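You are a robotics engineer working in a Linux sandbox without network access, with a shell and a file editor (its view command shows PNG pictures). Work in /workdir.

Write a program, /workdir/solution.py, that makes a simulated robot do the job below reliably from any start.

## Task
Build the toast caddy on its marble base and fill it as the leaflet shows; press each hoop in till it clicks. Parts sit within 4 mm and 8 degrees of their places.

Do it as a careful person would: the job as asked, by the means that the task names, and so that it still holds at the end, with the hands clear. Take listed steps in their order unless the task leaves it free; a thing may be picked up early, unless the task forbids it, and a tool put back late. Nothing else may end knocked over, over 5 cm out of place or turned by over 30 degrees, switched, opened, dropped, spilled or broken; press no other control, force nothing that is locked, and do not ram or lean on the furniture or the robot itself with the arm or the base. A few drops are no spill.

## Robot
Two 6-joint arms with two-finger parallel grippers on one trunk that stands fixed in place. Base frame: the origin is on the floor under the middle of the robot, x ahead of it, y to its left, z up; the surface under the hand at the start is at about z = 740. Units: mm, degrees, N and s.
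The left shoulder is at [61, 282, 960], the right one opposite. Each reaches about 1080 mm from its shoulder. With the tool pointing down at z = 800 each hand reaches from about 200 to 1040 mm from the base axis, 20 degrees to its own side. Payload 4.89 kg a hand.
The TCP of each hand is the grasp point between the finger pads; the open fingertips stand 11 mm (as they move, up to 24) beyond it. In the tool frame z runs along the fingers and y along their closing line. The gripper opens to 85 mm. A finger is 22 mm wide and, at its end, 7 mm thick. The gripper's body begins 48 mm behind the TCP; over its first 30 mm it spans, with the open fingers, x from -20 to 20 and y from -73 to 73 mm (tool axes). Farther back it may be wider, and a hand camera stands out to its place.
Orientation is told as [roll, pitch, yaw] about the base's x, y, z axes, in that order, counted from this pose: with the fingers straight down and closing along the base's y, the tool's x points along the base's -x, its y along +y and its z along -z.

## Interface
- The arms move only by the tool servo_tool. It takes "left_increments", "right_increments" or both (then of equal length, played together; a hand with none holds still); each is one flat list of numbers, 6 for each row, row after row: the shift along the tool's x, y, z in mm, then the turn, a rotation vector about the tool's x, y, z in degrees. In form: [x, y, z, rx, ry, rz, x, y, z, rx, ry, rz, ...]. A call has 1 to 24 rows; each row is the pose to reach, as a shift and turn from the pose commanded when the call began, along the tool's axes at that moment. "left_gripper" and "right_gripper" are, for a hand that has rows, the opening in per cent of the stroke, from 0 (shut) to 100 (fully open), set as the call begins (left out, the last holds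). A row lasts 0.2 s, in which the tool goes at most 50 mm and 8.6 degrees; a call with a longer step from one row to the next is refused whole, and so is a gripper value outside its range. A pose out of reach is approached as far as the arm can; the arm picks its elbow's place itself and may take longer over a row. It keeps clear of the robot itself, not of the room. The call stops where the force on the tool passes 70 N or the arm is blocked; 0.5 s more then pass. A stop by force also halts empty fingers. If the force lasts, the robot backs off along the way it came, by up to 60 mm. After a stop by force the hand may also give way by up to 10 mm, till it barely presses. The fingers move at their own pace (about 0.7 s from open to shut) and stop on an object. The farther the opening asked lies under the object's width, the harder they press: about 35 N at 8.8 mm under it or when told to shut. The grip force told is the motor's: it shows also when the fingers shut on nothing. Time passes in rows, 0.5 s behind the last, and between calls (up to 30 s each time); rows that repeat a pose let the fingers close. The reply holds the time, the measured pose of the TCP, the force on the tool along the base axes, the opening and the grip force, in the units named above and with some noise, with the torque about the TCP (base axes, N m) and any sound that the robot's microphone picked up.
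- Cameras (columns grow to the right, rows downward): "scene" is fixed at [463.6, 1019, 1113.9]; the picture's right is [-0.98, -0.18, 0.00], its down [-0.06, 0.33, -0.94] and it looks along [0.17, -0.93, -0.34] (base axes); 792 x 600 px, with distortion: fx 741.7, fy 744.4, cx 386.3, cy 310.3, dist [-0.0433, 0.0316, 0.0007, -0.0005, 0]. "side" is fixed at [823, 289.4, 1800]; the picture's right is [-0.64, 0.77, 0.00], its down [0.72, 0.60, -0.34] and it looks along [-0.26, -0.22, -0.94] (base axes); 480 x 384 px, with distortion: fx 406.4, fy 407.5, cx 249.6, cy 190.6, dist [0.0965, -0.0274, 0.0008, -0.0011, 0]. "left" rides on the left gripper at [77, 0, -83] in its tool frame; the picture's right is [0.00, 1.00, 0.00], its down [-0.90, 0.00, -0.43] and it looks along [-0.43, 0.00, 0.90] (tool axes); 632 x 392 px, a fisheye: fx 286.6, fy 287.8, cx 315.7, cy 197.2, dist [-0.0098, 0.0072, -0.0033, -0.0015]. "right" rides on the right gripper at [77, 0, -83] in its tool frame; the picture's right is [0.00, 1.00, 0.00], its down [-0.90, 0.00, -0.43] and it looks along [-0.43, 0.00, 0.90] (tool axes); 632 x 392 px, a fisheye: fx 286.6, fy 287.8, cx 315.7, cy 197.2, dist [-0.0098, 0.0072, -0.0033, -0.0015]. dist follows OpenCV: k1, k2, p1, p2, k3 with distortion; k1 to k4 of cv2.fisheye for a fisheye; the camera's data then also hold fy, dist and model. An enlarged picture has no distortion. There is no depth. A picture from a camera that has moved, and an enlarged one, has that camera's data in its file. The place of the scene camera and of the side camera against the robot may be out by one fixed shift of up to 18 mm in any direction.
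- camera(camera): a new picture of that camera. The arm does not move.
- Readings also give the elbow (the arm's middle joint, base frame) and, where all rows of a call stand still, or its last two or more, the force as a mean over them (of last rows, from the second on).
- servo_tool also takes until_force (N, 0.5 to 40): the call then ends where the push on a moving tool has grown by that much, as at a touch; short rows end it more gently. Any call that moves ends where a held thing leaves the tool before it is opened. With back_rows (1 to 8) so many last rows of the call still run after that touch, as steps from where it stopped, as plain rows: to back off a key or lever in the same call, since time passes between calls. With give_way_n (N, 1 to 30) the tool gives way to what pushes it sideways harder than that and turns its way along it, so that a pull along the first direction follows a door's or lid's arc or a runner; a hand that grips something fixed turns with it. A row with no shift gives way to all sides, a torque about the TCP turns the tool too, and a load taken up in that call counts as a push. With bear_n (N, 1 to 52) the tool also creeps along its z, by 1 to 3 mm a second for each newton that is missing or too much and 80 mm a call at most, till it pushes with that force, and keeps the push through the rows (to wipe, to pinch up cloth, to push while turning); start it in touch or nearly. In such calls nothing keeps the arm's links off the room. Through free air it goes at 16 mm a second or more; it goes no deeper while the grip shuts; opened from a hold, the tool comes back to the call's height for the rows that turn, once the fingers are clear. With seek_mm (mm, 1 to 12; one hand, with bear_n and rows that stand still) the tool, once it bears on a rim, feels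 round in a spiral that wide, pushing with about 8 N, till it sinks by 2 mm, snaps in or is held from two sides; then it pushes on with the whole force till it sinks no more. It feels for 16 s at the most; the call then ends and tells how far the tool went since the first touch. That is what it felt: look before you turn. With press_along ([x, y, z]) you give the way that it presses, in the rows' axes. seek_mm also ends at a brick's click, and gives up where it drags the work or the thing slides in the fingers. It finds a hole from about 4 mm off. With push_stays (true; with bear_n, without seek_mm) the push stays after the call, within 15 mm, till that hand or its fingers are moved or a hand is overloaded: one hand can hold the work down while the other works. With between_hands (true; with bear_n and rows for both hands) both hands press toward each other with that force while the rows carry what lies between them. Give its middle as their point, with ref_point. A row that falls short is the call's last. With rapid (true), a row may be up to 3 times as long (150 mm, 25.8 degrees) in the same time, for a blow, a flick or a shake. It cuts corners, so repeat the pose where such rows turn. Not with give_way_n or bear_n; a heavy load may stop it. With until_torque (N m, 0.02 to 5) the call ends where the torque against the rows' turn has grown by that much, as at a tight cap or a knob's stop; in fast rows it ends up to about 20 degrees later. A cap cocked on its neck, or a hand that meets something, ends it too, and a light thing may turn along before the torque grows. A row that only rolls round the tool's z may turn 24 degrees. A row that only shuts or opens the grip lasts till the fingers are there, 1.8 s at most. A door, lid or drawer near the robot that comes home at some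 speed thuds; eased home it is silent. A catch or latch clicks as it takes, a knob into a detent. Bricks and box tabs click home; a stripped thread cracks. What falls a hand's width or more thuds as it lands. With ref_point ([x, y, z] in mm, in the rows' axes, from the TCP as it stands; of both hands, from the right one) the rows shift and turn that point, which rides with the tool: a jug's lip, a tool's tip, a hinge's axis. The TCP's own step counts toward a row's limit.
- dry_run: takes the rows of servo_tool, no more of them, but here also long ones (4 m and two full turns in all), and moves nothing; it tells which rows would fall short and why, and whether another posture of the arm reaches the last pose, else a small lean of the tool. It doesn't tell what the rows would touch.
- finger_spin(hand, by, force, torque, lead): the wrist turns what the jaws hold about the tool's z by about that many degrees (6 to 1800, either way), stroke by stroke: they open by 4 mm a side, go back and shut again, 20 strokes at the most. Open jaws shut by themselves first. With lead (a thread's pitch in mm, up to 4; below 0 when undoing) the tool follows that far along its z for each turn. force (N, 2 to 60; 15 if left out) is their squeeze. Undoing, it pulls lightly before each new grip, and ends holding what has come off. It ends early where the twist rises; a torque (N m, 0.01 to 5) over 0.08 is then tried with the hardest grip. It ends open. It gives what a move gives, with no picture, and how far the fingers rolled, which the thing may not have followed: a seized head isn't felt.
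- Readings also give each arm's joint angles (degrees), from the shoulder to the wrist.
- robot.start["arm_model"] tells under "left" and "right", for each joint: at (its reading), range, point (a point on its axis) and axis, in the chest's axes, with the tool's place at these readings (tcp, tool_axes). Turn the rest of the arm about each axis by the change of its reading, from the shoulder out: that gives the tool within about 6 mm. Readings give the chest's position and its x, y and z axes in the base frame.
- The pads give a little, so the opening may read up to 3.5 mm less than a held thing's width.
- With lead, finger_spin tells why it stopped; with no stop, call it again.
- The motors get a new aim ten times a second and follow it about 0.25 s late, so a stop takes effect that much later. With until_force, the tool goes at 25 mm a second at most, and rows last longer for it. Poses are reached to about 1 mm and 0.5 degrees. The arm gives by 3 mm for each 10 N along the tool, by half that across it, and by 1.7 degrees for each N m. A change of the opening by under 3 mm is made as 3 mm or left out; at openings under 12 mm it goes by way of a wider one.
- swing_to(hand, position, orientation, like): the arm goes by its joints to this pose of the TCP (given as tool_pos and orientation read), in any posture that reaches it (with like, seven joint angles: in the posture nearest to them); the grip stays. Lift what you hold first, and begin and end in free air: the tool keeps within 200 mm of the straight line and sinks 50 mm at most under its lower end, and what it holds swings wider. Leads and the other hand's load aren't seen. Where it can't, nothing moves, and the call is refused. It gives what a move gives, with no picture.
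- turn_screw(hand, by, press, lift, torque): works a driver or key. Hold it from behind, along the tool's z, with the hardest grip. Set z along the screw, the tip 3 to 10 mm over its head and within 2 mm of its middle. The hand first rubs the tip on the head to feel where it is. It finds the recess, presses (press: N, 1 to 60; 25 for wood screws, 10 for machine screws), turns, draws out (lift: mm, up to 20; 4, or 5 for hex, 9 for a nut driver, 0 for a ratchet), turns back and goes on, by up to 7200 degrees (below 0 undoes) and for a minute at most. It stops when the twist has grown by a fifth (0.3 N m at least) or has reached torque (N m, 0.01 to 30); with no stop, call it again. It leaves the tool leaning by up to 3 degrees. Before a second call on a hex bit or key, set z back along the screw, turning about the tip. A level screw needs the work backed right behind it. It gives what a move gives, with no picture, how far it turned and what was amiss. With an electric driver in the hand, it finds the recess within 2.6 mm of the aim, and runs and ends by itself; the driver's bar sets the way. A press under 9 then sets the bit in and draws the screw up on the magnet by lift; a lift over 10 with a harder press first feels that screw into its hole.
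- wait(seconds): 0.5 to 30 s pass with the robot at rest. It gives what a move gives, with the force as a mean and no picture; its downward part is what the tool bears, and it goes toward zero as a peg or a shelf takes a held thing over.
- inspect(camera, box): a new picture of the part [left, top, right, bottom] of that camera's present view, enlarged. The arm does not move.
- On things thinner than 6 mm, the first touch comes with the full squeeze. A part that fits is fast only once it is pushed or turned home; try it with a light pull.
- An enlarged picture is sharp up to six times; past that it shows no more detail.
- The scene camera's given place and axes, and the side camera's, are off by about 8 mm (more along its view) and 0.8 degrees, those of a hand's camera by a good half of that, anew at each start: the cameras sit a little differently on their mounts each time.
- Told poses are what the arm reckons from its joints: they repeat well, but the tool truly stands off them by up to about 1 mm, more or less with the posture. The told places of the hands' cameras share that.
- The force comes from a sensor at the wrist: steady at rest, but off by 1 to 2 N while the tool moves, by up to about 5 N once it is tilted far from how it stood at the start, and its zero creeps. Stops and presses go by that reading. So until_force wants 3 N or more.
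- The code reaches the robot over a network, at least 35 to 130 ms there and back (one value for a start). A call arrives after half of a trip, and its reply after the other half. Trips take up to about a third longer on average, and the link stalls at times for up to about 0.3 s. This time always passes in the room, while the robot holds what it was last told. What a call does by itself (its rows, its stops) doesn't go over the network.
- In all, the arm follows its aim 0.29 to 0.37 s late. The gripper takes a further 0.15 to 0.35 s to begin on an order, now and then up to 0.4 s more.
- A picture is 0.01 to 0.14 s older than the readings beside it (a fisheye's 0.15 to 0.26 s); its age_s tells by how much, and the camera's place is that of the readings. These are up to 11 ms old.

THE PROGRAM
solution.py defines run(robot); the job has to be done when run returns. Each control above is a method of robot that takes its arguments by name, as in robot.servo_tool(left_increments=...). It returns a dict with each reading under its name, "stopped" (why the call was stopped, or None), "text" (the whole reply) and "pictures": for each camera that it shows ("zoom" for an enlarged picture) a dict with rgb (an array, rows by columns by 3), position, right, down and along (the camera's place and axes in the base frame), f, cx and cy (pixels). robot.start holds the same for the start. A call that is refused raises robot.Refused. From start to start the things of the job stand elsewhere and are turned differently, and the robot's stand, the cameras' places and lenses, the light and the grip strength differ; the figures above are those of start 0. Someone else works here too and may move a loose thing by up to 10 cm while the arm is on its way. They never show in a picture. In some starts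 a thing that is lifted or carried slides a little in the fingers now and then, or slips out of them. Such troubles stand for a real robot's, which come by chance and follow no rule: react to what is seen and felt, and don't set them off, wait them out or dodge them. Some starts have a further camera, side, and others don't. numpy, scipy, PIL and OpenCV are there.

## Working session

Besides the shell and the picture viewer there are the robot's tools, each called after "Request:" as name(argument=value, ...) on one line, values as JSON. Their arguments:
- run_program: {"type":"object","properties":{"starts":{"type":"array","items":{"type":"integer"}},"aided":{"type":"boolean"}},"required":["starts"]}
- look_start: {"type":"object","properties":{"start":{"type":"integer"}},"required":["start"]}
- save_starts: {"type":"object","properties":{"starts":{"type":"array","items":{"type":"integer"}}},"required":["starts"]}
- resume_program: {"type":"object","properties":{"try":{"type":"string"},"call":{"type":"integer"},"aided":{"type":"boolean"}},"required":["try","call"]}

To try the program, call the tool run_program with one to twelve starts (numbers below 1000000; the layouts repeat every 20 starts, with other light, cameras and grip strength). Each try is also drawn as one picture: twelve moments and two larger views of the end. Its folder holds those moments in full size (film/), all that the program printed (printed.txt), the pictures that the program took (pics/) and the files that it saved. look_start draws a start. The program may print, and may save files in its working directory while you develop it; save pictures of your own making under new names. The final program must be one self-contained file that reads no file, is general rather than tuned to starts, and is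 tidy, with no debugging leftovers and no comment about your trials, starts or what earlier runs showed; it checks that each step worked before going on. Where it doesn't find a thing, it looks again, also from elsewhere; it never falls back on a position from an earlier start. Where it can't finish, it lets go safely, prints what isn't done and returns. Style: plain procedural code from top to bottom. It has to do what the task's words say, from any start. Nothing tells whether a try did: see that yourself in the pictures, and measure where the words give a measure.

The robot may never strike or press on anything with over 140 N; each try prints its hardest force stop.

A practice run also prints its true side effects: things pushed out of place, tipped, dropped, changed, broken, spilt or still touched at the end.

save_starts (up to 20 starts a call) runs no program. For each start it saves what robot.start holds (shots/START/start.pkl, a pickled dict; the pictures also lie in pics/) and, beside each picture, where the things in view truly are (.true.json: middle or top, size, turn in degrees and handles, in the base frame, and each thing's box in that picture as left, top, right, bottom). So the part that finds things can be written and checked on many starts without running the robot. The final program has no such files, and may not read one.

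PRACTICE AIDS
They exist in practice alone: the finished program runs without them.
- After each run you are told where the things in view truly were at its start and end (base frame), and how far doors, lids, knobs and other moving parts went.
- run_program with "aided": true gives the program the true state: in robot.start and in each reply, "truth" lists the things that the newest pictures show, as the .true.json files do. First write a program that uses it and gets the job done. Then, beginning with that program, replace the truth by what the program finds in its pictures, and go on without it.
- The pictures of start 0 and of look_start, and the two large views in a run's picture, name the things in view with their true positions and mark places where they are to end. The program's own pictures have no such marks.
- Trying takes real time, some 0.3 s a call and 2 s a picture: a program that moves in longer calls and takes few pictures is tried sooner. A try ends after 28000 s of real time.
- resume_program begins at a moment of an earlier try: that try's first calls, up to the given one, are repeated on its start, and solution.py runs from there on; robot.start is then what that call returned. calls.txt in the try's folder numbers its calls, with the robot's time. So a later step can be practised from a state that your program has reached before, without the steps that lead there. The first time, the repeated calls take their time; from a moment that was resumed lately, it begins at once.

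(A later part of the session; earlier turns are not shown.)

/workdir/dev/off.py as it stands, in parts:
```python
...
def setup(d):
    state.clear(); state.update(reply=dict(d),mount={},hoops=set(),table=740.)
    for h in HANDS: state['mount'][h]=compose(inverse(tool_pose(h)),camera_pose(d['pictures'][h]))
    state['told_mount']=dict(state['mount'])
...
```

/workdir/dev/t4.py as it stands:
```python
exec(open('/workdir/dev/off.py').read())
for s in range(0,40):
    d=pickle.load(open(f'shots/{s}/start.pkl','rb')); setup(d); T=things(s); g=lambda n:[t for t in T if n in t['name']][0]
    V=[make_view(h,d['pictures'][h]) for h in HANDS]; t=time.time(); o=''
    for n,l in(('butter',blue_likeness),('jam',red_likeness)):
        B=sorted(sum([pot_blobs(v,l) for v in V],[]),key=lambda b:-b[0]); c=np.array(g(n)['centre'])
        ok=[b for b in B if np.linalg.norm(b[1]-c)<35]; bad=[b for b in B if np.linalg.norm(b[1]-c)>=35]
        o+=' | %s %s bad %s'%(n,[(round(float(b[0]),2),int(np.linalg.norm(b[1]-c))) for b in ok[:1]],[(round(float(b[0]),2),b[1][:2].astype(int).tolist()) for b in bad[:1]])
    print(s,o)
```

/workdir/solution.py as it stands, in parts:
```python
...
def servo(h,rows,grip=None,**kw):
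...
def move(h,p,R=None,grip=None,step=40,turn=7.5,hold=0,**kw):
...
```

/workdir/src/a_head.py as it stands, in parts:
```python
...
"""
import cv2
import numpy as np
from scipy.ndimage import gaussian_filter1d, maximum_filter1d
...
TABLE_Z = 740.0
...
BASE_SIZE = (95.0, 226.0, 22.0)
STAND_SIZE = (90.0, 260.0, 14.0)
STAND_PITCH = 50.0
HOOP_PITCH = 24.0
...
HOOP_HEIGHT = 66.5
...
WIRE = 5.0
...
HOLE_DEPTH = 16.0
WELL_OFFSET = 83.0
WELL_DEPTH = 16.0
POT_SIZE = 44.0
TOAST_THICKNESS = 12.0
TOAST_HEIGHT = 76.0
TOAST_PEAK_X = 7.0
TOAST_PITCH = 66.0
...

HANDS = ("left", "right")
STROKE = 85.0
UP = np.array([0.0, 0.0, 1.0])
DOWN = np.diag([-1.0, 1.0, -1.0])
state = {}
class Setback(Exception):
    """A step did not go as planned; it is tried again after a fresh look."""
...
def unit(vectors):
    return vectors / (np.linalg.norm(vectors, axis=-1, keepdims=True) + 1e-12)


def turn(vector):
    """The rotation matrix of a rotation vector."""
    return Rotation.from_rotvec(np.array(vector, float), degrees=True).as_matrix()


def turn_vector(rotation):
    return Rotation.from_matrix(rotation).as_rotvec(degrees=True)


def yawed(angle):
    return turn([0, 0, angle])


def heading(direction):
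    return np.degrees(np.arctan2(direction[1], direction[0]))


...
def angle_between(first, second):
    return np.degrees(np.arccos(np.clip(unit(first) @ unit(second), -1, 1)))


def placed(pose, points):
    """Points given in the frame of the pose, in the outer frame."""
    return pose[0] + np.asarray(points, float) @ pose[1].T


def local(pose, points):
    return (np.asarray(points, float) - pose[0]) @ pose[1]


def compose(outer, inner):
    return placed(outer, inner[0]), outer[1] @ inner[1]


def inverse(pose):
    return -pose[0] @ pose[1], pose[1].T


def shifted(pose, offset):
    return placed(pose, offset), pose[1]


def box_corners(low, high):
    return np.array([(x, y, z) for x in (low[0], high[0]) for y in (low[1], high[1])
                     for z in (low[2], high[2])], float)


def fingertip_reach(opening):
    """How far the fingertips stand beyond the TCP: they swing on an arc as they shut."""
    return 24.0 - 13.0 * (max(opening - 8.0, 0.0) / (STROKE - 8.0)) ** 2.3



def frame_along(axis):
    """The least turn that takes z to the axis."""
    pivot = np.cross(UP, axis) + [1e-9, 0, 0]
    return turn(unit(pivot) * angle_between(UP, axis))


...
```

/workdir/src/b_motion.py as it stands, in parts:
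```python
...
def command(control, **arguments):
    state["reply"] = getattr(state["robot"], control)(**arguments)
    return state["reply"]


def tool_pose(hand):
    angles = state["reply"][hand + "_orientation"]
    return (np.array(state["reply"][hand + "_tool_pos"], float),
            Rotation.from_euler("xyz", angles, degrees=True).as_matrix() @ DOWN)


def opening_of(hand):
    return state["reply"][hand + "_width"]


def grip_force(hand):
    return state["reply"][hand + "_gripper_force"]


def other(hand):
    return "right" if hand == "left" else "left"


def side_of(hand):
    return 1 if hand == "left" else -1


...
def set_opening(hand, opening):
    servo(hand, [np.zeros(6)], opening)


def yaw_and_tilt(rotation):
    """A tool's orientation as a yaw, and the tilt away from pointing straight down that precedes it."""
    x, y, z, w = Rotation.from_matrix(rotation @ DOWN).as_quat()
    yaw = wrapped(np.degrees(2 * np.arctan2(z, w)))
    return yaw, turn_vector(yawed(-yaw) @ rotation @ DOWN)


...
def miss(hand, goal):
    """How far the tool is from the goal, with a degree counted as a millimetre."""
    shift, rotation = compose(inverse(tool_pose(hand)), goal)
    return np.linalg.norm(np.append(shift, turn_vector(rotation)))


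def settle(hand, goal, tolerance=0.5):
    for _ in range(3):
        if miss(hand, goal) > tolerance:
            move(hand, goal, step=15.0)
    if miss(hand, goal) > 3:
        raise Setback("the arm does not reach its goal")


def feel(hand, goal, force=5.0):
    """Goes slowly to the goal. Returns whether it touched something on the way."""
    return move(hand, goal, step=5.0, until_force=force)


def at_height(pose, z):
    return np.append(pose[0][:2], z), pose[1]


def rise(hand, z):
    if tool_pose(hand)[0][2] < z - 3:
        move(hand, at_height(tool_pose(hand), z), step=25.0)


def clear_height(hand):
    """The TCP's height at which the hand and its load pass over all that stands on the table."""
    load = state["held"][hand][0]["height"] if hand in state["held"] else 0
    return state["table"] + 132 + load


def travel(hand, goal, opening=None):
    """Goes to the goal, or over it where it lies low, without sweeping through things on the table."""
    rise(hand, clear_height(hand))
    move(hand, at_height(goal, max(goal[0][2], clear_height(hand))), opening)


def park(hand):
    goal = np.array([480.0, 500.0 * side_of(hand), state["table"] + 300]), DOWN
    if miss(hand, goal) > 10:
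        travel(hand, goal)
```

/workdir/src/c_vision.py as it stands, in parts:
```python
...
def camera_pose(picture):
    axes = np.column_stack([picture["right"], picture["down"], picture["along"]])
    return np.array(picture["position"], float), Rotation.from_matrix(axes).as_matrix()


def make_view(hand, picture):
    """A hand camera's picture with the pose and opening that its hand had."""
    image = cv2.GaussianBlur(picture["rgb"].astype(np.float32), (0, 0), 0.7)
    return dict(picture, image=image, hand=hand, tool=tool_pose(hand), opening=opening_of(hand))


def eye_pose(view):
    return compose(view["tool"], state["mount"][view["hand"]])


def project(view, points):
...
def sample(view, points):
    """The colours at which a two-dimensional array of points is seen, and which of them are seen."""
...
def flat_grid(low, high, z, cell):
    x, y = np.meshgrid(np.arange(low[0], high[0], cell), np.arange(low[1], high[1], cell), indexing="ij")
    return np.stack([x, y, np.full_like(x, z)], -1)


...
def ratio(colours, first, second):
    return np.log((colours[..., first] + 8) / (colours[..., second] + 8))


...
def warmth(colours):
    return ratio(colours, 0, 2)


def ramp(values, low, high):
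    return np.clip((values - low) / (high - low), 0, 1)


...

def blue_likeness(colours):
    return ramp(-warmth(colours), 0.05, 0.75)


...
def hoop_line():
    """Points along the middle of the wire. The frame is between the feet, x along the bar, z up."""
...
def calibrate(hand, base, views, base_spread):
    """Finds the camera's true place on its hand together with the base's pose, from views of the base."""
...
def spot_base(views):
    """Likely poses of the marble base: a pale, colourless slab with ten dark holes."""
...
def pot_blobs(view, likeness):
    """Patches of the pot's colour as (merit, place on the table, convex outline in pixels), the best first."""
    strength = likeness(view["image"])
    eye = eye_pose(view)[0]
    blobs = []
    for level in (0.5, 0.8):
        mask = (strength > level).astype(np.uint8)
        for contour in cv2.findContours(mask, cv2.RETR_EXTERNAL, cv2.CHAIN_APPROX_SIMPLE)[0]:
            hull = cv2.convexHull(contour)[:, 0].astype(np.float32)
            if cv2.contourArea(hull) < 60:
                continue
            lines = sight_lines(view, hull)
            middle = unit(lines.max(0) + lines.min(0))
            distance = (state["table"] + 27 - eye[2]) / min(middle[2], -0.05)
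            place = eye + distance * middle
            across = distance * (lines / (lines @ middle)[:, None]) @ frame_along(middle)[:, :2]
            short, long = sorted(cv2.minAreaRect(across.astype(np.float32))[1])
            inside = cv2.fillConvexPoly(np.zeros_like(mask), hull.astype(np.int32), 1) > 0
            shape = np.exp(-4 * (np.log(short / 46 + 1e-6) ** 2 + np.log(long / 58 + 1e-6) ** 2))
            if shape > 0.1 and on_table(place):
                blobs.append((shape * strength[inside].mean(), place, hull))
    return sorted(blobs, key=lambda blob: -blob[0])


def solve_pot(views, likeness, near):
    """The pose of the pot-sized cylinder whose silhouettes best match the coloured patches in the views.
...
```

View /workdir/v/a.png

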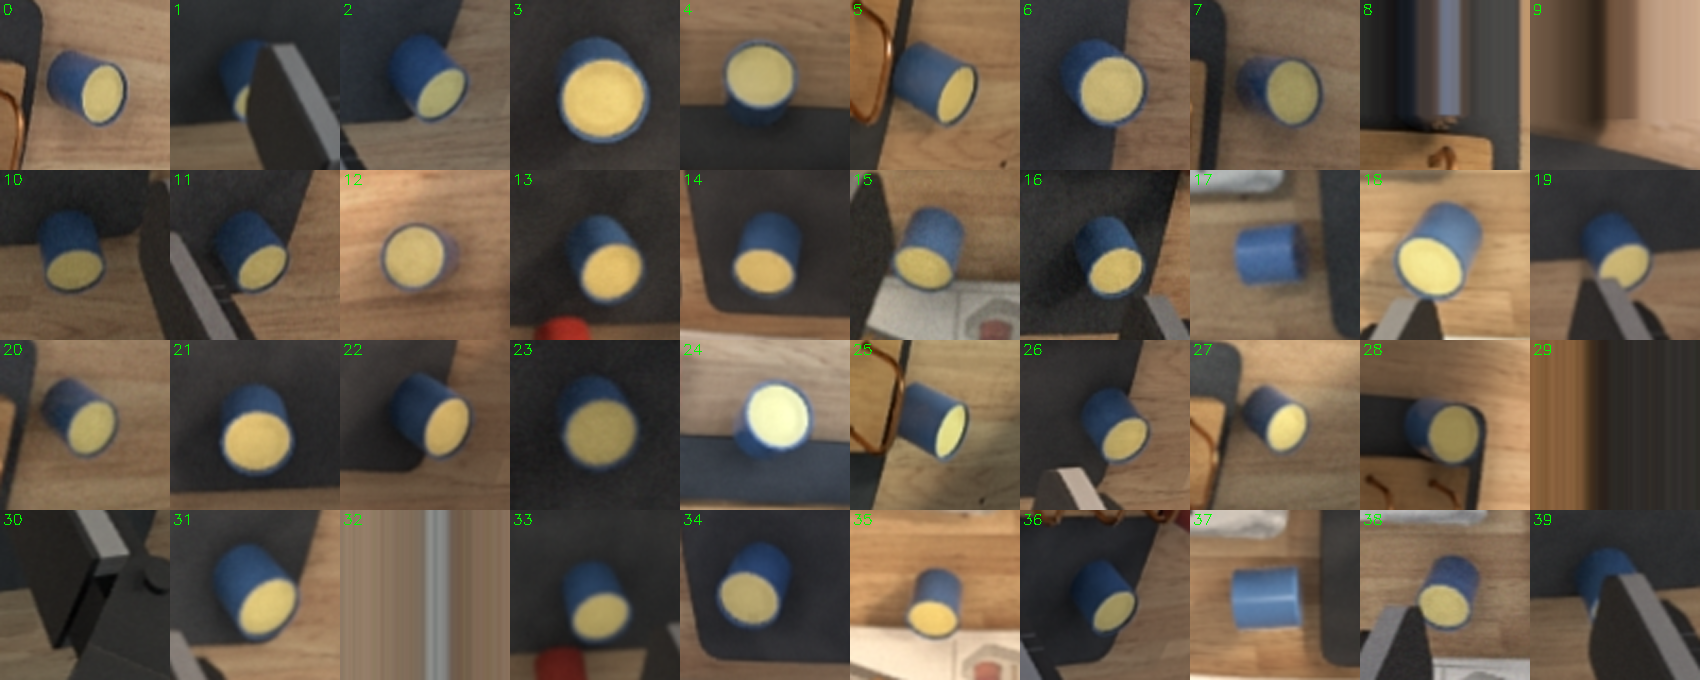

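```bash
cd /workdir && python3 - <<'EOF'
s=open('src/c_vision.py').read()
s=s.replace('''picture["rgb"].astype(np.float32), (0, 0), 0.7)''','''picture["rgb"] * state["balance"][hand], (0, 0), 0.7)''')
s=s.replace('''def blue_likeness(colours):
    return ramp(-warmth(colours), 0.05, 0.75)
''','''def butter_likeness(colours):
    return ramp(-ratio(colours, 2, 1) - 1.5 * abs(ratio(colours, 0, 1)), 0.08, 0.24)


def blue_likeness(colours):
    return np.maximum(ramp(-warmth(colours), -0.1, 0.7), butter_likeness(colours))
''')
s=s.replace('''    for level in (0.5, 0.8):
        mask = (strength > level).astype(np.uint8)
''','''    gap = np.ones((int(view["f"] / 120) * 2 + 1,) * 2, np.uint8)
    for level in (0.3, 0.55, 0.8):
        mask = cv2.morphologyEx((strength > level).astype(np.uint8), cv2.MORPH_CLOSE, gap)
''')
open('src/c_vision.py','w').write(s)
s=open('dev/off.py').read()
s=s.replace("hoops=set(),table=740.)","hoops=set(),table=740.,held={},balance={h:np.ones(3,np.float32) for h in HANDS})")
open('dev/off.py','w').write(s)
EOF
python3 dev/t4.py | cut -d'|' -f1,2 | paste - - 
```

```text
0  | butter [(0.62, 5)] bad [] 	1  | butter [(0.74, 23)] bad [(0.54, [783, -225])] 
2  | butter [(0.91, 7)] bad [(0.6, [693, -281])] 	3  | butter [(0.72, 6)] bad [] 
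4  | butter [(0.69, 3)] bad [(0.33, [664, -289])] 	5  | butter [(0.63, 2)] bad [(0.26, [619, -267])] 
6  | butter [(0.81, 5)] bad [] 	7  | butter [(0.65, 5)] bad [] 
8  | butter [] bad [(0.47, [681, -126])] 	9  | butter [] bad [(0.25, [529, -155])] 
10  | butter [(0.84, 11)] bad [] 	11  | butter [(0.83, 5)] bad [(0.57, [753, 411])] 
12  | butter [(0.29, 7)] bad [(0.25, [594, -413])] 	13  | butter [(0.74, 9)] bad [(0.44, [542, -245])] 
14  | butter [(0.75, 5)] bad [] 	15  | butter [(0.65, 10)] bad [(0.41, [737, -121])] 
16  | butter [(0.84, 7)] bad [] 	17  | butter [(0.67, 5)] bad [] 
18  | butter [(0.7, 7)] bad [(0.19, [909, 145])] 	19  | butter [(0.76, 6)] bad [] 
20  | butter [(0.58, 11)] bad [(0.37, [774, -247])] 	21  | butter [(0.75, 8)] bad [(0.13, [588, -188])] 
22  | butter [(0.75, 9)] bad [] 	23  | butter [(0.84, 5)] bad [] 
24  | butter [(0.72, 4)] bad [(0.74, [751, -372])] 	25  | butter [(0.55, 3)] bad [(0.53, [495, -456])] 
26  | butter [(0.78, 12)] bad [] 	27  | butter [(0.57, 7)] bad [(0.21, [582, -223])] 
28  | butter [(0.63, 8)] bad [(0.51, [678, -68])] 	29  | butter [] bad [] 
30  | butter [(0.75, 16)] bad [(0.4, [731, -131])] 	31  | butter [(0.86, 5)] bad [] 
32  | butter [(0.46, 6)] bad [] 	33  | butter [(0.84, 9)] bad [(0.47, [558, -133])] 
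34  | butter [(0.78, 10)] bad [] 	35  | butter [(0.53, 7)] bad [] 
36  | butter [(0.87, 5)] bad [] 	37  | butter [(0.59, 8)] bad [(0.11, [608, -194])] 
38  | butter [(0.6, 9)] bad [] 	39  | butter [(0.55, 20)] bad [(0.53, [682, -365])] 
```

```bash
cd /workdir && cat > src/d_find.py <<'EOF'


# ---------------------------------------------------------------- the parts

def make_parts():
    """The parts in the leaflet's order. 'place' is where a part belongs, in the frame of the base;
    'grip' is the tool's pose in the part's frame; the openings are for coming down on it and for letting go."""
    def at(x, y, z, yaw=0):
        return np.array([x, y, z], float), yawed(yaw)

    def gripped(x, top, depth, width):
        return np.array([x, 0, top - depth + fingertip_reach(width)]), DOWN

    half = POT_SIZE / 2
    hoops = [dict(kind="hoop", name=f"hoop {5 - slot}", slot=slot, hand="left", outline=hoop_outline,
                  box=box_corners((-33, -3, 0), (33, 3, HOOP_HEIGHT)), height=HOOP_HEIGHT - 15,
                  place=at(0, (slot - 2) * HOOP_PITCH, -HOLE_DEPTH), grip=gripped(0, HOOP_HEIGHT, 15, WIRE),
                  wide=32.0, loose=14.0) for slot in (4, 3, 2, 1, 0)]
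    pots = [dict(kind="pot", name=name, likeness=likeness, outline=partial(pot_outline, likeness=likeness),
                 box=box_corners((-half,) * 3, (half,) * 3), height=POT_SIZE - 10,
                 place=at(0, side * WELL_OFFSET, half - WELL_DEPTH, -90 * side),
                 grip=gripped(0, half, 19, POT_SIZE), wide=66.0, loose=56.0)
            for name, likeness, side in (("butter pot", blue_likeness, 1), ("jam pot", red_likeness, -1))]
    slices = [dict(kind="toast", name=f"slice {gap + 1}", hand="right", outline=toast_outline,
                   box=box_corners((-68, -6, 0), (68, 6, TOAST_HEIGHT)), height=TOAST_HEIGHT - 13,
                   place=at(0, (1.5 - gap) * HOOP_PITCH, 0),
                   grip=gripped(TOAST_PEAK_X, TOAST_HEIGHT, 14, TOAST_THICKNESS),
                   wide=36.0, loose=15.5) for gap in range(4)]
    return hoops + pots + slices


def place_of(part):
    return compose(state["base"], part["place"])


# ---------------------------------------------------------------- looking

def viewpoint(hand, target, yaw, slope, distance):
    """The tool's pose whose camera faces the target from that distance, looking `slope` degrees off straight down."""
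    eye, axes = state["mount"][hand]
    rotation = yawed(yaw) @ turn([0, angle_between(axes[:, 2], UP) - slope, 0]) @ DOWN
    return target - rotation @ (eye + distance * axes[:, 2]), rotation


def look(hand, points, margin=10.0):
    """An enlarged picture of the points and a margin (mm) round them."""
    lens = dict(state["lens"][hand], hand=hand, tool=tool_pose(hand))
    pixels = project(lens, points)
    pad = margin * lens["f"] / np.linalg.norm(np.mean(points, axis=0) - eye_pose(lens)[0])
    size = np.array(lens["rgb"].shape[1::-1])
    low = np.clip(pixels.min(0) - pad, 0, size - 40).astype(int)
    high = np.clip(pixels.max(0) + pad, low + 40, size).astype(int)
    return make_view(hand, command("inspect", camera=hand, box=[*low.tolist(), *high.tolist()])["pictures"]["zoom"])


def look_from(hand, points, yaw, slope, distance, margin=10.0):
    travel(hand, viewpoint(hand, np.mean(points, axis=0), yaw, slope, distance), STROKE)
    return look(hand, points, margin)


def overviews(hand):
    """Whole pictures of the table from one place after another, for as long as the caller asks for more."""
    park(other(hand))
    for x, y in ((500, 220), (430, 400), (430, 20), (620, 330), (620, 60), (520, -180)):
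        travel(hand, (np.array([x, y * side_of(hand), state["table"] + 310.0]), DOWN), STROKE)
        yield make_view(hand, command("camera", camera=hand)["pictures"][hand])


def top_corners(pose, size):
    return placed(pose, box_corners((-size[0] / 2, -size[1] / 2, 0), (size[0] / 2, size[1] / 2, 0)))


def yaw_of(pose):
    return heading(pose[1][:, 0])


def levelled(pose, z):
    return np.append(pose[0][:2], z), yawed(yaw_of(pose))


# ---------------------------------------------------------------- finding the base

def view_base(hand, base, yaw=0.0, slope=15.0, margin=15.0):
    return look_from(hand, top_corners(base, BASE_SIZE), yaw_of(base) + yaw, slope, 250, margin)


def base_guesses(hand):
    if state["base"] is not None:
        yield state["base"]
    for overview in overviews(hand):
        yield from spot_base([overview])


def find_base(hand):
    """Returns the view in which the base was recognised."""
    for guess in base_guesses(hand):
        if guess[0][0] < 820:
            view = view_base(hand, guess, margin=25)
            base, support = fit(base_outline, guess, [view], (8, 8, 3, 0.4, 0.4, 3))
            if support > 0.6:
                state["base"] = levelled(base, state["table"] + BASE_SIZE[2])
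                return view
    raise Setback("the marble base is not to be seen")


def calibrate_camera(hand):
    """Finds the camera's place on the hand, and its colour cast, from the marble base."""
    park(other(hand))
    views = [find_base(hand)]
    views += [view_base(hand, state["base"], yaw * side_of(hand), slope) for yaw, slope in ((-50, 32), (40, 12))]
    base, support = calibrate(hand, state["base"], views, (8, 8, 0.7, 0.1, 0.1, 3))
    if support < 0.6:
        raise Setback("the views of the base disagree")
    state["table"] = base[0][2] - BASE_SIZE[2]
    state["base"] = levelled(base, base[0][2])
    colours, seen = sample(views[0], placed(base, flat_grid((-22, -55), (22, 55), 0, 1.0)))
    colours = colours[seen & (colours.max(-1) < 245)]
    if len(colours) > 100:
        marble = np.median(colours, axis=0)
        state["balance"][hand] *= marble[1] / marble * MARBLE_TINT


def refit_base(view):
    base, support = fit(base_outline, state["base"], [view], (2, 2, 0, 0, 0, 0.7))
    return base if support > 0.45 else None


def registered(view):
    """The view shifted so that it shows the base where the working hand has found it."""
    base, support = fit(base_outline, state["base"], [view], (1.5, 1.5, 1, 0.1, 0.1, 0.4))
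    if support < 0.4:
        return view
    return dict(view, tool=compose(state["base"], compose(inverse(base), view["tool"])))


# ---------------------------------------------------------------- finding loose parts

def holder_guesses(hand, name, spot):
    if name in state:
        yield state[name]
    for overview in overviews(hand):
        score, pose = spot([overview])
        if score > 0.35:
            yield pose


def hoop_in_stand(hand):
    standing = partial(hoop_outline, buried=STAND_SIZE[2])
    for guess in holder_guesses(hand, "stand", spot_stand):
        view = look_from(hand, top_corners(guess, STAND_SIZE) + 20 * UP, yaw_of(guess) + 30, 30, 290, 30)
        stand, support = fit(stand_outline, guess, [view], (8, 8, 0, 0, 0, 3))
        if support > 0.5:
            state["stand"] = stand
            for slot in range(-2, 3):
                guess = shifted(stand, (0, slot * STAND_PITCH, -STAND_SIZE[2]))
                pose, support = fit(standing, guess, [view], (1, 1, 0.3, 5, 0.5, 1.5), (0, 0, 7))
                if support > 0.55:
                    return pose
            return None


def toast_in_rack(hand):
    for rack in holder_guesses(hand, "rack", spot_rack):
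        guesses = [shifted(rack, (-19, slot * TOAST_PITCH, 0)) for slot in (1.5, 0.5, -0.5, -1.5)]
        corners = placed(rack, box_corners((-87, -105, 0), (49, 105, TOAST_HEIGHT)))
        view = look_from(hand, corners, yaw_of(rack), 15, 300, 20)
        for guess in guesses:
            pose, support = fit(toast_outline, guess, [view], (7, 7, 0.3, 3, 0.3, 3))
            if support > 0.6:
                state["rack"] = rack
                return pose


def examine_pot(hand, part, place):
    """Looks from two sides at what may be the pot. Returns its pose, if it is."""
    corners = place + part["box"]
    views = [look_from(hand, corners, yaw, 32, 420, 35) for yaw in (-45, 45)]
    pose = solve_pot(views, part["likeness"], place)
    if pose is None or not 16 < pose[0][2] - state["table"] < 62:
        return None
    pose, support = fit(part["outline"], pose, views, (1.5, 1.5, 1.5, 3, 3, 0))
    return pose if support > 0.55 else None


def find_pot(part):
    refused = []
    for hand in HANDS:
        for overview in overviews(hand):
            for merit, place, _ in pot_blobs(overview, part["likeness"]):
                if merit > 0.2 and len(refused) < 8 and all(np.linalg.norm(place - spot) > 30 for spot in refused):
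                    pose = examine_pot(hand, part, place)
                    if pose is not None:
                        return pose
                    refused.append(place)


def mouth_direction(hand, part, pose):
    """Looks at the end of the pot that faces up or towards the robot, to tell whether it is the open one."""
    axis = pose[1][:, 2]
    if axis[2] > 0.7:
        view = look_from(hand, placed(pose, part["box"]), 0, 15, 240)
    else:
        axis = -axis * np.sign(axis[0] + 1e-9)
        view = look_from(hand, placed(pose, part["box"]), heading(-axis), 45, 310)
    end = pose[0] + axis * POT_SIZE / 2, frame_along(axis)
    return axis if is_mouth(view, end, part) else -axis


def is_mouth(view, end, part):
    if part["likeness"] is blue_likeness:
        colours, _ = sample(view, placed(end, flat_grid((-10, -10), (10, 10), 0, 1.0)))
        return np.median(warmth(colours)) > 0
    return TRUE_MOUTH(view, end, part)
EOF
cat > src/e_task.py <<'EOF'


# ---------------------------------------------------------------- taking parts

def nearer_hand(point):
    return "left" if point[1] > 0 else "right"


def obstacles(part):
    """Points on what stands near the pots."""
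    clouds = [placed(state["base"], flat_grid((-48, -113), (49, 114), 0, 4.0)).reshape(-1, 3)]
    clouds += [placed(shifted(state["base"], (0, (slot - 2) * HOOP_PITCH, -HOLE_DEPTH)), hoop_line())
               for slot in state["hoops"]]
    if "stand" in state:
        clouds.append(placed(state["stand"], flat_grid((-45, -130), (46, 131), 0, 4.0)).reshape(-1, 3))
    if "rack" in state:
        clouds += [placed(state["rack"], flat_grid((-90, -120), (55, 121), z, 5.0)).reshape(-1, 3) for z in (28, 76)]
    ball = POT_SIZE * 0.6 * unit(np.random.default_rng(0).normal(size=(300, 3)))
    clouds += [pose[0] + ball for name, pose in state["pots"].items() if name != part["name"]]
    return np.vstack(clouds)


def clearance(tool, opening, points):
    """How near the open hand comes to the points on its way down to this pose."""
    points = local(tool, points)
    points[:, 1] = abs(points[:, 1])
    tip = fingertip_reach(POT_SIZE)
    boxes = [((-11, 20, -500), (11, opening / 2 + 13, tip)), ((-20, 20, -500), (20, 73, tip - 38)),
             ((-45, 0, -500), (105, 45, -55))]
    return min(np.linalg.norm(points - np.clip(points, low, high), axis=1).min() for low, high in boxes)


def pot_grip(part, pose):
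    """The tool's pose for taking the pot: along its axis if it stands, across it near the bottom if it lies."""
    axis = pose[1][:, 2]
    if axis[2] > 0.7:
        tools = [compose((pose[0], frame_along(axis) @ yawed(yaw)), part["grip"]) for yaw in range(-90, 91, 10)]
    else:
        up = unit(UP - axis * axis[2])
        position = pose[0] - 10 * axis + (fingertip_reach(POT_SIZE) - 10) * up
        tools = [(position, np.column_stack([x, np.cross(-up, x), -up])) for x in (axis, -axis)]
        tools = [tool for tool in tools if abs(yaw_and_tilt(tool[1])[0]) < 115]
    points = obstacles(part)
    return max(tools, key=lambda tool: min(clearance(tool, part["wide"], points), 15)
               - 0.02 * abs(yaw_and_tilt(tool[1])[0]))


def grip_gently(hand):
    """Closes on toast in small steps, till the pads just hold it."""
    opening = TOAST_THICKNESS - 0.3
    for _ in range(7):
        set_opening(hand, opening)
        if grip_force(hand) > 1.8:
            return
        opening -= 0.6
    raise Setback("there is no toast between the fingers")


def close_on(hand, part, pose):
    in_hand = compose(inverse(tool_pose(hand)), pose)
    if part["kind"] == "toast":
        grip_gently(hand)
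    else:
        set_opening(hand, 0)
        width = WIRE if part["kind"] == "hoop" else POT_SIZE
        if abs(opening_of(hand) - width) > 3:
            raise Setback(f"the fingers did not close on the {part['kind']}")
    state["held"][hand] = part, (in_hand[0] * [1, 0, 1], in_hand[1])


def pick(hand, part, pose, tool):
    """Comes down along the fingers, makes sure that the part is still there, grips it and lifts it."""
    park(other(hand))
    travel(hand, shifted(tool, (0, 0, -70)), part["wide"])
    settle(hand, shifted(tool, (0, 0, -70)), 1.0)
    if feel(hand, tool):
        raise Setback("the hand met something on its way down")
    outline = partial(hoop_outline, buried=STAND_SIZE[2]) if part["kind"] == "hoop" else part["outline"]
    found, support = fit(outline, pose, [look(hand, placed(pose, part["box"]))], (2, 2, 0.3, 1, 1, 1))
    if support < 0.45 or np.linalg.norm(found[0] - pose[0]) > 4:
        raise Setback(f"the {part['kind']} is not where it was")
    settle(hand, shifted(tool, (0, local(tool, found[0])[1] - local(tool, pose[0])[1], 0)))
    close_on(hand, part, found)
    if feel(hand, at_height(tool_pose(hand), tool[0][2] + 32), 12):
        raise Setback(f"the {part['kind']} does not come free")


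def held_pose(hand):
    return compose(tool_pose(hand), state["held"][hand][1])


def tool_for(hand, pose):
    """The tool's pose that puts the held part at this pose."""
    return compose(pose, inverse(state["held"][hand][1]))


def let_go(hand):
    part, _ = state["held"].pop(hand)
    set_opening(hand, part["loose"])


def hand_over(giver):
    """Passes a part that is held crosswise to the other hand, which takes it by its top.
    The hands lean towards each other, so that neither has to lie level."""
    taker, side = other(giver), side_of(giver)
    part, in_hand = state["held"][giver]
    camera_on_top = in_hand[1][0, 2] > 0
    lean = turn([-45 * side, 0, 0])
    middle = np.array([520.0, 0.0, state["table"] + 160])
    rotation = lean @ yawed(-90 * side if camera_on_top else 90 * side) @ DOWN
    park(taker)
    travel(giver, (middle - rotation @ in_hand[0], rotation))
    top = held_pose(giver)[1][:, 2]
    taking = lean.T @ yawed(-90 * side) @ DOWN
    travel(taker, (middle + 150 * top, taking), part["wide"])
    pose, support = fit(part["outline"], held_pose(giver), [look(taker, placed(held_pose(giver), part["box"]))],
                        (2, 2, 2, 3, 3, 0))
    rotation = turn(unit(np.cross(-taking[:, 2], pose[1][:, 2])) * angle_between(-taking[:, 2], pose[1][:, 2])) @ taking
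    pose = pose[0], rotation @ DOWN
    tool = shifted(compose(pose, part["grip"]), (0, 0, -2))
    move(taker, shifted(tool, (0, 0, -45)))
    settle(taker, shifted(tool, (0, 0, -45)))
    if feel(taker, tool):
        raise Setback("the hands met")
    close_on(taker, part, pose)
    let_go(giver)
    move(giver, shifted(tool_pose(giver), (0, 0, -80)), step=20.0)
    park(giver)


def fetch(part):
    """Finds the part and takes it, upright, into a hand."""
    if part["kind"] == "pot":
        pose = find_pot(part)
        if pose is None:
            raise Setback(f"the {part['name']} is not to be seen")
        hand = nearer_hand(pose[0])
        park(other(hand))
        pose = pose[0], frame_along(mouth_direction(hand, part, pose))
        tool = pot_grip(part, pose)
        if pose[1][2, 2] > 0.7:
            pick(hand, part, (pose[0], tool[1] @ DOWN), tool)
        else:
            pick(hand, part, pose, tool)
            hand_over(hand)
    else:
        hand = part["hand"]
        park(other(hand))
        pose = hoop_in_stand(hand) if part["kind"] == "hoop" else toast_in_rack(hand)
        if pose is None:
            raise Setback(f"no {part['kind']} is to be seen")
        pick(hand, part, pose, compose(pose, part["grip"]))


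# ---------------------------------------------------------------- putting parts in

def watch(hand, part):
    """Stations the free hand so that its camera sees the part's place from the side."""
    target = placed(state["base"], (0, 0, 30 if part["kind"] == "hoop" else 60))
    goal = viewpoint(hand, target, yaw_of(state["base"]) - 62 * side_of(hand), 60, 300)
    if miss(hand, goal) > 5:
        travel(hand, goal, STROKE)


def locate_base(hand):
    """Makes sure, with the camera of the hand that is over it, where the base is."""
    base = refit_base(look(hand, top_corners(state["base"], BASE_SIZE)))
    if base is None:
        state["base moved"] = True
        raise Setback("the base is not where it was")
    state["base"] = base


def measure_in_hand(hand):
    part, _ = state["held"][hand]
    pose = held_pose(hand)
    corners = np.vstack([placed(pose, part["box"]), placed(place_of(part), part["box"])])
    views = [look(hand, corners, 15)]
    if part["kind"] != "pot":
        views.append(registered(look(other(hand), np.vstack([corners, top_corners(state["base"], BASE_SIZE)]))))
    pivot = local(pose, placed(tool_pose(hand), (0, 0, 12)))
    pose, support = fit(part["outline"], pose, views, (2, 0.5, 2, 2, 4, 1), pivot)
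    if support < 0.45:
        raise Setback(f"the {part['kind']} is not seen in the hand")
    state["held"][hand] = part, compose(inverse(tool_pose(hand)), pose)


def line_up(hand, part, gap):
    """Brings the held part to `gap` over its place, and corrects for how it sits in the fingers."""
    over = shifted(place_of(part), (0, 0, gap))
    if feel(hand, tool_for(hand, over)):
        raise Setback(f"the {part['kind']} met something over its place")
    for _ in range(3):
        measure_in_hand(hand)
        error = miss(hand, tool_for(hand, over))
        settle(hand, tool_for(hand, over), 0.35)
        if error < 3:
            break


def push_till_click(hand, most, travel_limit):
    """Presses down a little at a time, till the click is heard, the force is reached or the way is used up."""
    start = tool_pose(hand)
    for _ in range(int(travel_limit / 2)):
        if state["clicked"] or state["reply"][hand + "_wrist_force"][2] > most:
            break
        servo(hand, [np.append(-2 * UP @ start[1], np.zeros(3))] * 2)


def press_hoop(hand, part):
    """Presses on the middle of the bar with the shut fingertips."""
    hoop = shifted(place_of(part), (0, 0, HOOP_HEIGHT + fingertip_reach(0)))
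    tool = compose(hoop, (np.zeros(3), yawed(90) @ DOWN))
    rise(hand, tool[0][2] + 20)
    move(hand, shifted(tool, (0, 0, -20)), 0)
    settle(hand, shifted(tool, (0, 0, -20)))
    if feel(hand, shifted(tool, (0, 0, 4))):
        push_till_click(hand, 55, 30)


def put_in(hand, part):
    depth = {"hoop": HOLE_DEPTH, "pot": WELL_DEPTH, "toast": HOOP_HEIGHT - HOLE_DEPTH}[part["kind"]]
    if part["kind"] == "pot":
        park(other(hand))
    else:
        watch(other(hand), part)
    travel(hand, tool_for(hand, place_of(part)))
    locate_base(hand)
    settle(hand, at_height(tool_for(hand, place_of(part)), tool_pose(hand)[0][2]))
    line_up(hand, part, depth + (30 if part["kind"] == "toast" else 7))
    state["clicked"] = False
    feel(hand, tool_for(hand, shifted(place_of(part), (0, 0, -0.5 if part["kind"] == "toast" else -3))))
    if local(place_of(part), held_pose(hand)[0])[2] > 6:
        raise Setback(f"the {part['kind']} does not go in")
    if part["kind"] == "hoop":
        push_till_click(hand, 0.45 * grip_force(hand), 10)
    let_go(hand)
    if part["kind"] == "hoop" and not state["clicked"]:
        press_hoop(hand, part)
    rise(hand, clear_height(hand))


def check_seat(hand, part):
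    place = place_of(part)
    corners = np.vstack([placed(place, part["box"]), top_corners(state["base"], BASE_SIZE)])
    views = [look(hand, placed(place, part["box"]))]
    if part["kind"] != "pot":
        views.append(registered(look(other(hand), corners)))
    outline = partial(hoop_outline, buried=HOLE_DEPTH) if part["kind"] == "hoop" else part["outline"]
    pose, support = fit(outline, place, views, (1.5, 1.5, 1.5, 2, 2, 1))
    shift, rotation = compose(inverse(place), pose)
    if support < 0.35 or np.linalg.norm(shift) > 3 or np.linalg.norm(turn_vector(rotation)) > 6:
        raise Setback(f"the {part['kind']} does not sit in its place")


def recover():
    for hand in HANDS:
        if hand not in state["held"] and opening_of(hand) < 14:
            set_opening(hand, 15.5)
        rise(hand, clear_height(hand))


def install(part):
    if not state["held"]:
        fetch(part)
    hand = next(iter(state["held"]))
    put_in(hand, part)
    if part["kind"] == "hoop":
        state["hoops"].add(part["slot"])
    if part["kind"] == "pot":
        state["pots"][part["name"]] = place_of(part)
    try:
        check_seat(hand, part)
    except Setback as setback:
        print("CHECK", setback)


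def persist(name, step, *arguments):
    for _ in range(4):
        try:
            step(*arguments)
            return True
        except Setback as setback:
            print(f"{name}: {setback}")
            recover()
    return False


def run(robot):
    state.clear()
    state.update(robot=robot, reply=robot.start, table=TABLE_Z, base=None, held={}, hoops=set(), pots={},
                 clicked=False, lens={hand: robot.start["pictures"][hand] for hand in HANDS},
                 balance={hand: np.ones(3, np.float32) for hand in HANDS})
    state["mount"] = {hand: compose(inverse(tool_pose(hand)), camera_pose(state["lens"][hand])) for hand in HANDS}
    state["base"] = spot_base([make_view(hand, state["lens"][hand]) for hand in HANDS])[0]
    for hand in ("right", "left"):
        if not persist("camera", calibrate_camera, hand):
            return
    for part in make_parts():
        if not persist(part["name"], install, part):
            print("not done:", part["name"])
            if state["held"]:
                return
    for hand in HANDS:
        park(hand)
EOF
python3 - <<'EOF'
s=open('/workdir/src/a_head.py').read()
s=s.replace('import cv2\n','from functools import partial\n\nimport cv2\n')
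s=s.replace('HANDS = (','MARBLE_TINT = np.array([1.04, 1.0, 0.96])\n\nHANDS = (')
open('/workdir/src/a_head.py','w').write(s)
EOF
cat > src/x_debug.py <<'EOF'


# ================================================================ DEBUG ONLY
import pickle, sys, traceback, time
_D = dict(log=None, views=[], fits=[], truth={}, lasttruth=[])
def _ps(p): return '%s %s' % (np.round(p[0], 1).tolist(), Rotation.from_matrix(p[1]).as_euler('xyz', degrees=True).round(1).tolist())
def _log(*a):
    _D['log'].write('%6.1f #%d ' % (state.get('reply', {}).get('clock', 0), _D.get('n', 0)) + ' '.join(str(x) for x in a) + '\n'); _D['log'].flush()
_print = print
def print(*a):
    _log('PRINT', *a); _print('%.0f' % state['reply']['clock'], *a)
_command = command
def command(control, **k):
    r = _command(control, **k); _D['n'] = _D.get('n', 0) + 1
    if 'truth' in r: _D['lasttruth'] = r['truth']
    if control == 'servo_tool':
        for h in HANDS:
            if h + '_increments' in k:
                _log('  servo', h, len(k[h + '_increments']) // 6, {q: round(v, 1) for q, v in k.items() if 'incr' not in q and not isinstance(v, list)}, r[h + '_tool_pos'], r[h + '_orientation'], 'F', r[h + '_wrist_force'], 'w', r[h + '_width'], r[h + '_gripper_force'], (r['stopped'] or '')[-60:], r.get('heard', ''))
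    return r
_make_view = make_view
def make_view(hand, picture):
    v = _make_view(hand, picture); v['id'] = len(_D['views'])
    q = {k: x for k, x in v.items() if k not in ('image', 'rgb')}
    q.update(jpg=cv2.imencode('.jpg', v['rgb'], [cv2.IMWRITE_JPEG_QUALITY, 97, cv2.IMWRITE_JPEG_SAMPLING_FACTOR, cv2.IMWRITE_JPEG_SAMPLING_FACTOR_444])[1], truth=_D['lasttruth'], by=[f.name for f in traceback.extract_stack()[-6:-1]], clock=state['reply']['clock'], call=_D.get('n', 0))
    _D['views'].append(q); return v
def _oname(o):
    if isinstance(o, partial): return o.func.__name__, {k: (v.__name__ if callable(v) else v) for k, v in o.keywords.items()}
    return o.__name__, {}
def _near(name, pose):
    key, off = {'hoop': ('hoop', 33.2), 'toast': ('toast', 38), 'pot': ('pot', 0), 'base': ('marble', -11)}.get(name.split('_')[0], (None, 0))
    c = placed(pose, (0, 0, off)); L = [t for t in _D['lasttruth'] if key and key in t['name']]
    if not L: return ''
    t = min(L, key=lambda t: np.linalg.norm(c - t['centre']))
    return 'ERR %s true yaw %s tilt %s' % ((c - t['centre']).round(1).tolist(), t.get('yaw'), t.get('tilt'))
_fit = fit
def fit(outline, pose, views, spread, pivot=(0, 0, 0), **k):
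    p, s = _fit(outline, pose, views, spread, pivot, **k); by = traceback.extract_stack()[-2].name
    d = compose(inverse(pose), p); n = _oname(outline)
    _log('FIT%d' % len(_D['fits']), by, n[0], [v['id'] for v in views], 'sup %.2f' % s, _ps(p), 'delta', _ps(d), _near(n[0], p))
    _D['fits'].append(dict(by=by, outline=n, guess=pose, views=[(v['id'], v['tool']) for v in views], spread=spread, pivot=pivot, pose=p, support=s, hoops=set(state['hoops']), mount=dict(state['mount']), clock=state['reply']['clock']))
    return p, s
def _traced(f):
    def g(*a, **k):
        _log('>', f.__name__, [x['name'] if isinstance(x, dict) and 'name' in x else x for x in a if isinstance(x, (str, float, int)) or isinstance(x, dict) and 'name' in x]); return f(*a, **k)
    return g
for _n in 'calibrate_camera fetch pick hand_over put_in line_up press_hoop check_seat recover examine_pot find_base install'.split():
    if _n in globals(): globals()[_n] = _traced(globals()[_n])
def TRUE_MOUTH(view, end, part):
    _D.setdefault('ends', []).append((view['id'], end)); return True
_run = run
def run(robot):
    _D.update(log=open('log.txt', 'w'), views=[], fits=[], n=0, ends=[])
    try: _run(robot)
    except Exception:
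        _log(traceback.format_exc()); _print(traceback.format_exc()[-900:])
    finally:
        _log('END'); pickle.dump(dict(views=_D['views'], fits=_D['fits'], ends=_D['ends'], state={k: v for k, v in state.items() if k in ('mount', 'balance', 'table', 'base', 'stand', 'rack')}), open('log.pkl', 'wb'))
EOF
cat > build.sh <<'EOF'
#!/bin/bash
# build.sh [final]
cd /workdir; if [ "$1" = final ]; then cat src/[a-w]*.py > solution.py; else cat src/[a-z]*.py > solution.py; fi; python3 -m py_compile solution.py && wc -l solution.py
EOF
chmod +x build.sh; ./build.sh; df -h /workdir | tail -1
```

```text
1330 solution.py
/dev/vda        252G  1.7G   80G   3% /
```

Request:
run_program(starts=[3], aided=true)

```text
start 3: the program ran to its end; ended at 8 s after 3 calls; force stops 0; side effects: none; picture: runs/007_start3/film.png
truly, at the start (base frame, mm): marble caddy base middle [568.0, 26.0, 751.0], turned 0.0 degrees; red jam pot middle [675.0, 174.0, 767.0], turned -171.0 degrees; blue butter pot middle [640.0, 258.0, 772.0], turned 98.0 degrees; toast triangle middle [575.0, -156.0, 788.0], turned 0.0 degrees; toast triangle middle [575.0, -222.0, 788.0], turned 0.0 degrees; toast triangle middle [575.0, -288.0, 788.0], turned 0.0 degrees; toast triangle middle [575.0, -354.0, 788.0], turned 0.0 degrees; copper hoop middle [530.0, 445.0, 783.0], turned 0.0 degrees; copper hoop middle [530.0, 395.0, 783.0], turned 0.0 degrees; copper hoop middle [530.0, 345.0, 783.0], turned 0.0 degrees; copper hoop middle [530.0, 295.0, 783.0], turned 0.0 degrees; copper hoop middle [530.0, 245.0, 783.0], turned 0.0 degrees; black parts board middle [590.0, 345.0, 752.0], turned -90.0 degrees; blue cooling board middle [594.0, -255.0, 759.0], turned -90.0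 degrees; leaflet middle [860.0, 24.0, 873.0], turned -90.0 degrees; napkin middle [576.0, -520.0, 763.0], its own corners [[583.0, -535.0, 741.0], [639.0, -601.0, 745.0], [652.0, -529.0, 771.0], [457.0, -433.0, 743.0]], 23% lying open
truly, at the end (base frame, mm): marble caddy base middle [568.0, 26.0, 751.0], turned 0.0 degrees; red jam pot middle [675.0, 174.0, 767.0], turned -171.0 degrees; blue butter pot middle [640.0, 258.0, 772.0], turned 98.0 degrees; toast triangle middle [575.0, -156.0, 788.0], turned 0.0 degrees; toast triangle middle [575.0, -222.0, 788.0], turned 0.0 degrees; toast triangle middle [575.0, -288.0, 788.0], turned 0.0 degrees; toast triangle middle [575.0, -354.0, 788.0], turned 0.0 degrees; copper hoop middle [530.0, 445.0, 783.0], turned 0.0 degrees; copper hoop middle [530.0, 395.0, 783.0], turned 0.0 degrees; copper hoop middle [530.0, 345.0, 783.0], turned 0.0 degrees; copper hoop middle [530.0, 295.0, 783.0], turned 0.0 degrees; copper hoop middle [530.0, 245.0, 783.0], turned 0.0 degrees; leaflet middle [860.0, 24.0, 873.0], turned -90.0 degrees; blue cooling board middle [594.0, -255.0, 759.0], turned -90.0 degrees; black parts board middle [590.0, 345.0, 752.0], turned -90.0 degrees
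d, guess, margin=25)
  File "solution.py", line 838, in view_base
    return look_from(hand, top_corners(base, BASE_SIZE), yaw_of(base) + yaw, slope, 250, margin)
  File "solution.py", line 812, in look_from
    return look(hand, points, margin)
  File "solution.py", line 807, in look
    return make_view(hand, command("inspect", camera=hand, box=[*low.tolist(), *high.tolist()])["pictures"]["zoom"])
  File "solution.py", line 1295, in make_view
    v = _make_view(hand, picture); v['id'] = len(_D['views'])
  File "solution.py", line 258, in make_view
    return dict(picture, image=image, hand=hand, tool=tool_pose(hand), opening=opening_of(hand))
                                                      ~~~~~~~~~^^^^^^
  File "solution.py", line 135, in tool_pose
    angles = state["reply"][hand + "_orientation"]
             ~~~~~~~~~~~~~~^^^^^^^^^^^^^^^^^^^^^^^
KeyError: 'right_orientation'
```

```bash
cd /workdir && python3 - <<'EOF'
s=open('src/b_motion.py').read()
s=s.replace('''    state["reply"] = getattr(state["robot"], control)(**arguments)
    return state["reply"]
''','''    reply = getattr(state["robot"], control)(**arguments)
    state["reply"].update(reply)
    return reply
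''')
open('src/b_motion.py','w').write(s)
s=open('src/e_task.py').read()
s=s.replace("reply=robot.start,","reply=dict(robot.start),")
open('src/e_task.py','w').write(s)
EOF
./build.sh
```

```text
1331 solution.py
```

Request:
run_program(starts=[3], aided=true)

```text
start 3: the program ran to its end; ended at 420 s after 255 calls; force stops 0; side effects: caddy jam is still touched; picture: runs/008_start3/film.png
truly, at the start (base frame, mm): marble caddy base middle [568.0, 26.0, 751.0], turned 0.0 degrees; red jam pot middle [675.0, 174.0, 767.0], turned -171.0 degrees; blue butter pot middle [640.0, 258.0, 772.0], turned 98.0 degrees; toast triangle middle [575.0, -156.0, 788.0], turned 0.0 degrees; toast triangle middle [575.0, -222.0, 788.0], turned 0.0 degrees; toast triangle middle [575.0, -288.0, 788.0], turned 0.0 degrees; toast triangle middle [575.0, -354.0, 788.0], turned 0.0 degrees; copper hoop middle [530.0, 445.0, 783.0], turned 0.0 degrees; copper hoop middle [530.0, 395.0, 783.0], turned 0.0 degrees; copper hoop middle [530.0, 345.0, 783.0], turned 0.0 degrees; copper hoop middle [530.0, 295.0, 783.0], turned 0.0 degrees; copper hoop middle [530.0, 245.0, 783.0], turned 0.0 degrees; black parts board middle [590.0, 345.0, 752.0], turned -90.0 degrees; blue cooling board middle [594.0, -255.0, 759.0], turned -90.0 degrees; leaflet middle [860.0, 24.0, 873.0], turned -90.0 degrees; napkin middle [576.0, -520.0, 763.0], its own corners [[583.0, -535.0, 741.0], [639.0, -601.0, 745.0], [652.0, -529.0, 771.0], [457.0, -433.0, 743.0]], 23% lying open
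truly, at the end (base frame, mm): marble caddy base middle [568.0, 25.0, 751.0], turned -1.0 degrees; red jam pot middle [568.0, -60.0, 881.0], turned -82.0 degrees; blue butter pot middle [568.0, 110.0, 768.0], turned 8.0 degrees; toast triangle middle [575.0, -156.0, 788.0], turned 0.0 degrees; toast triangle middle [575.0, -222.0, 788.0], turned 0.0 degrees; toast triangle middle [575.0, -288.0, 788.0], turned 0.0 degrees; toast triangle middle [575.0, -354.0, 788.0], turned 0.0 degrees; copper hoop middle [567.0, -23.0, 779.0], turned 0.0 degrees; copper hoop middle [567.0, 1.0, 779.0], turned -1.0 degrees; copper hoop middle [568.0, 25.0, 779.0], turned 0.0 degrees; copper hoop middle [568.0, 49.0, 779.0], turned 0.0 degrees; copper hoop middle [568.0, 73.0, 779.0], turned 0.0 degrees; blue cooling board middle [594.0, -255.0, 759.0], turned -90.0 degrees; napkin middle [576.0, -520.0, 763.0], its own corners [[583.0, -535.0, 741.0], [639.0, -601.0, 745.0], [652.0, -529.0, 771.0], [457.0, -433.0, 743.0]], 23% lying open; leaflet middle [860.0, 24.0, 873.0], turned -90.0 degrees; black parts board middle [590.0, 345.0, 752.0], turned -90.0 degrees
368 jam pot: the pot does not go in
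384 jam pot: the pot does not go in
403 jam pot: the pot does not go in
418 jam pot: the pot does not go in
420 not done: jam pot
```

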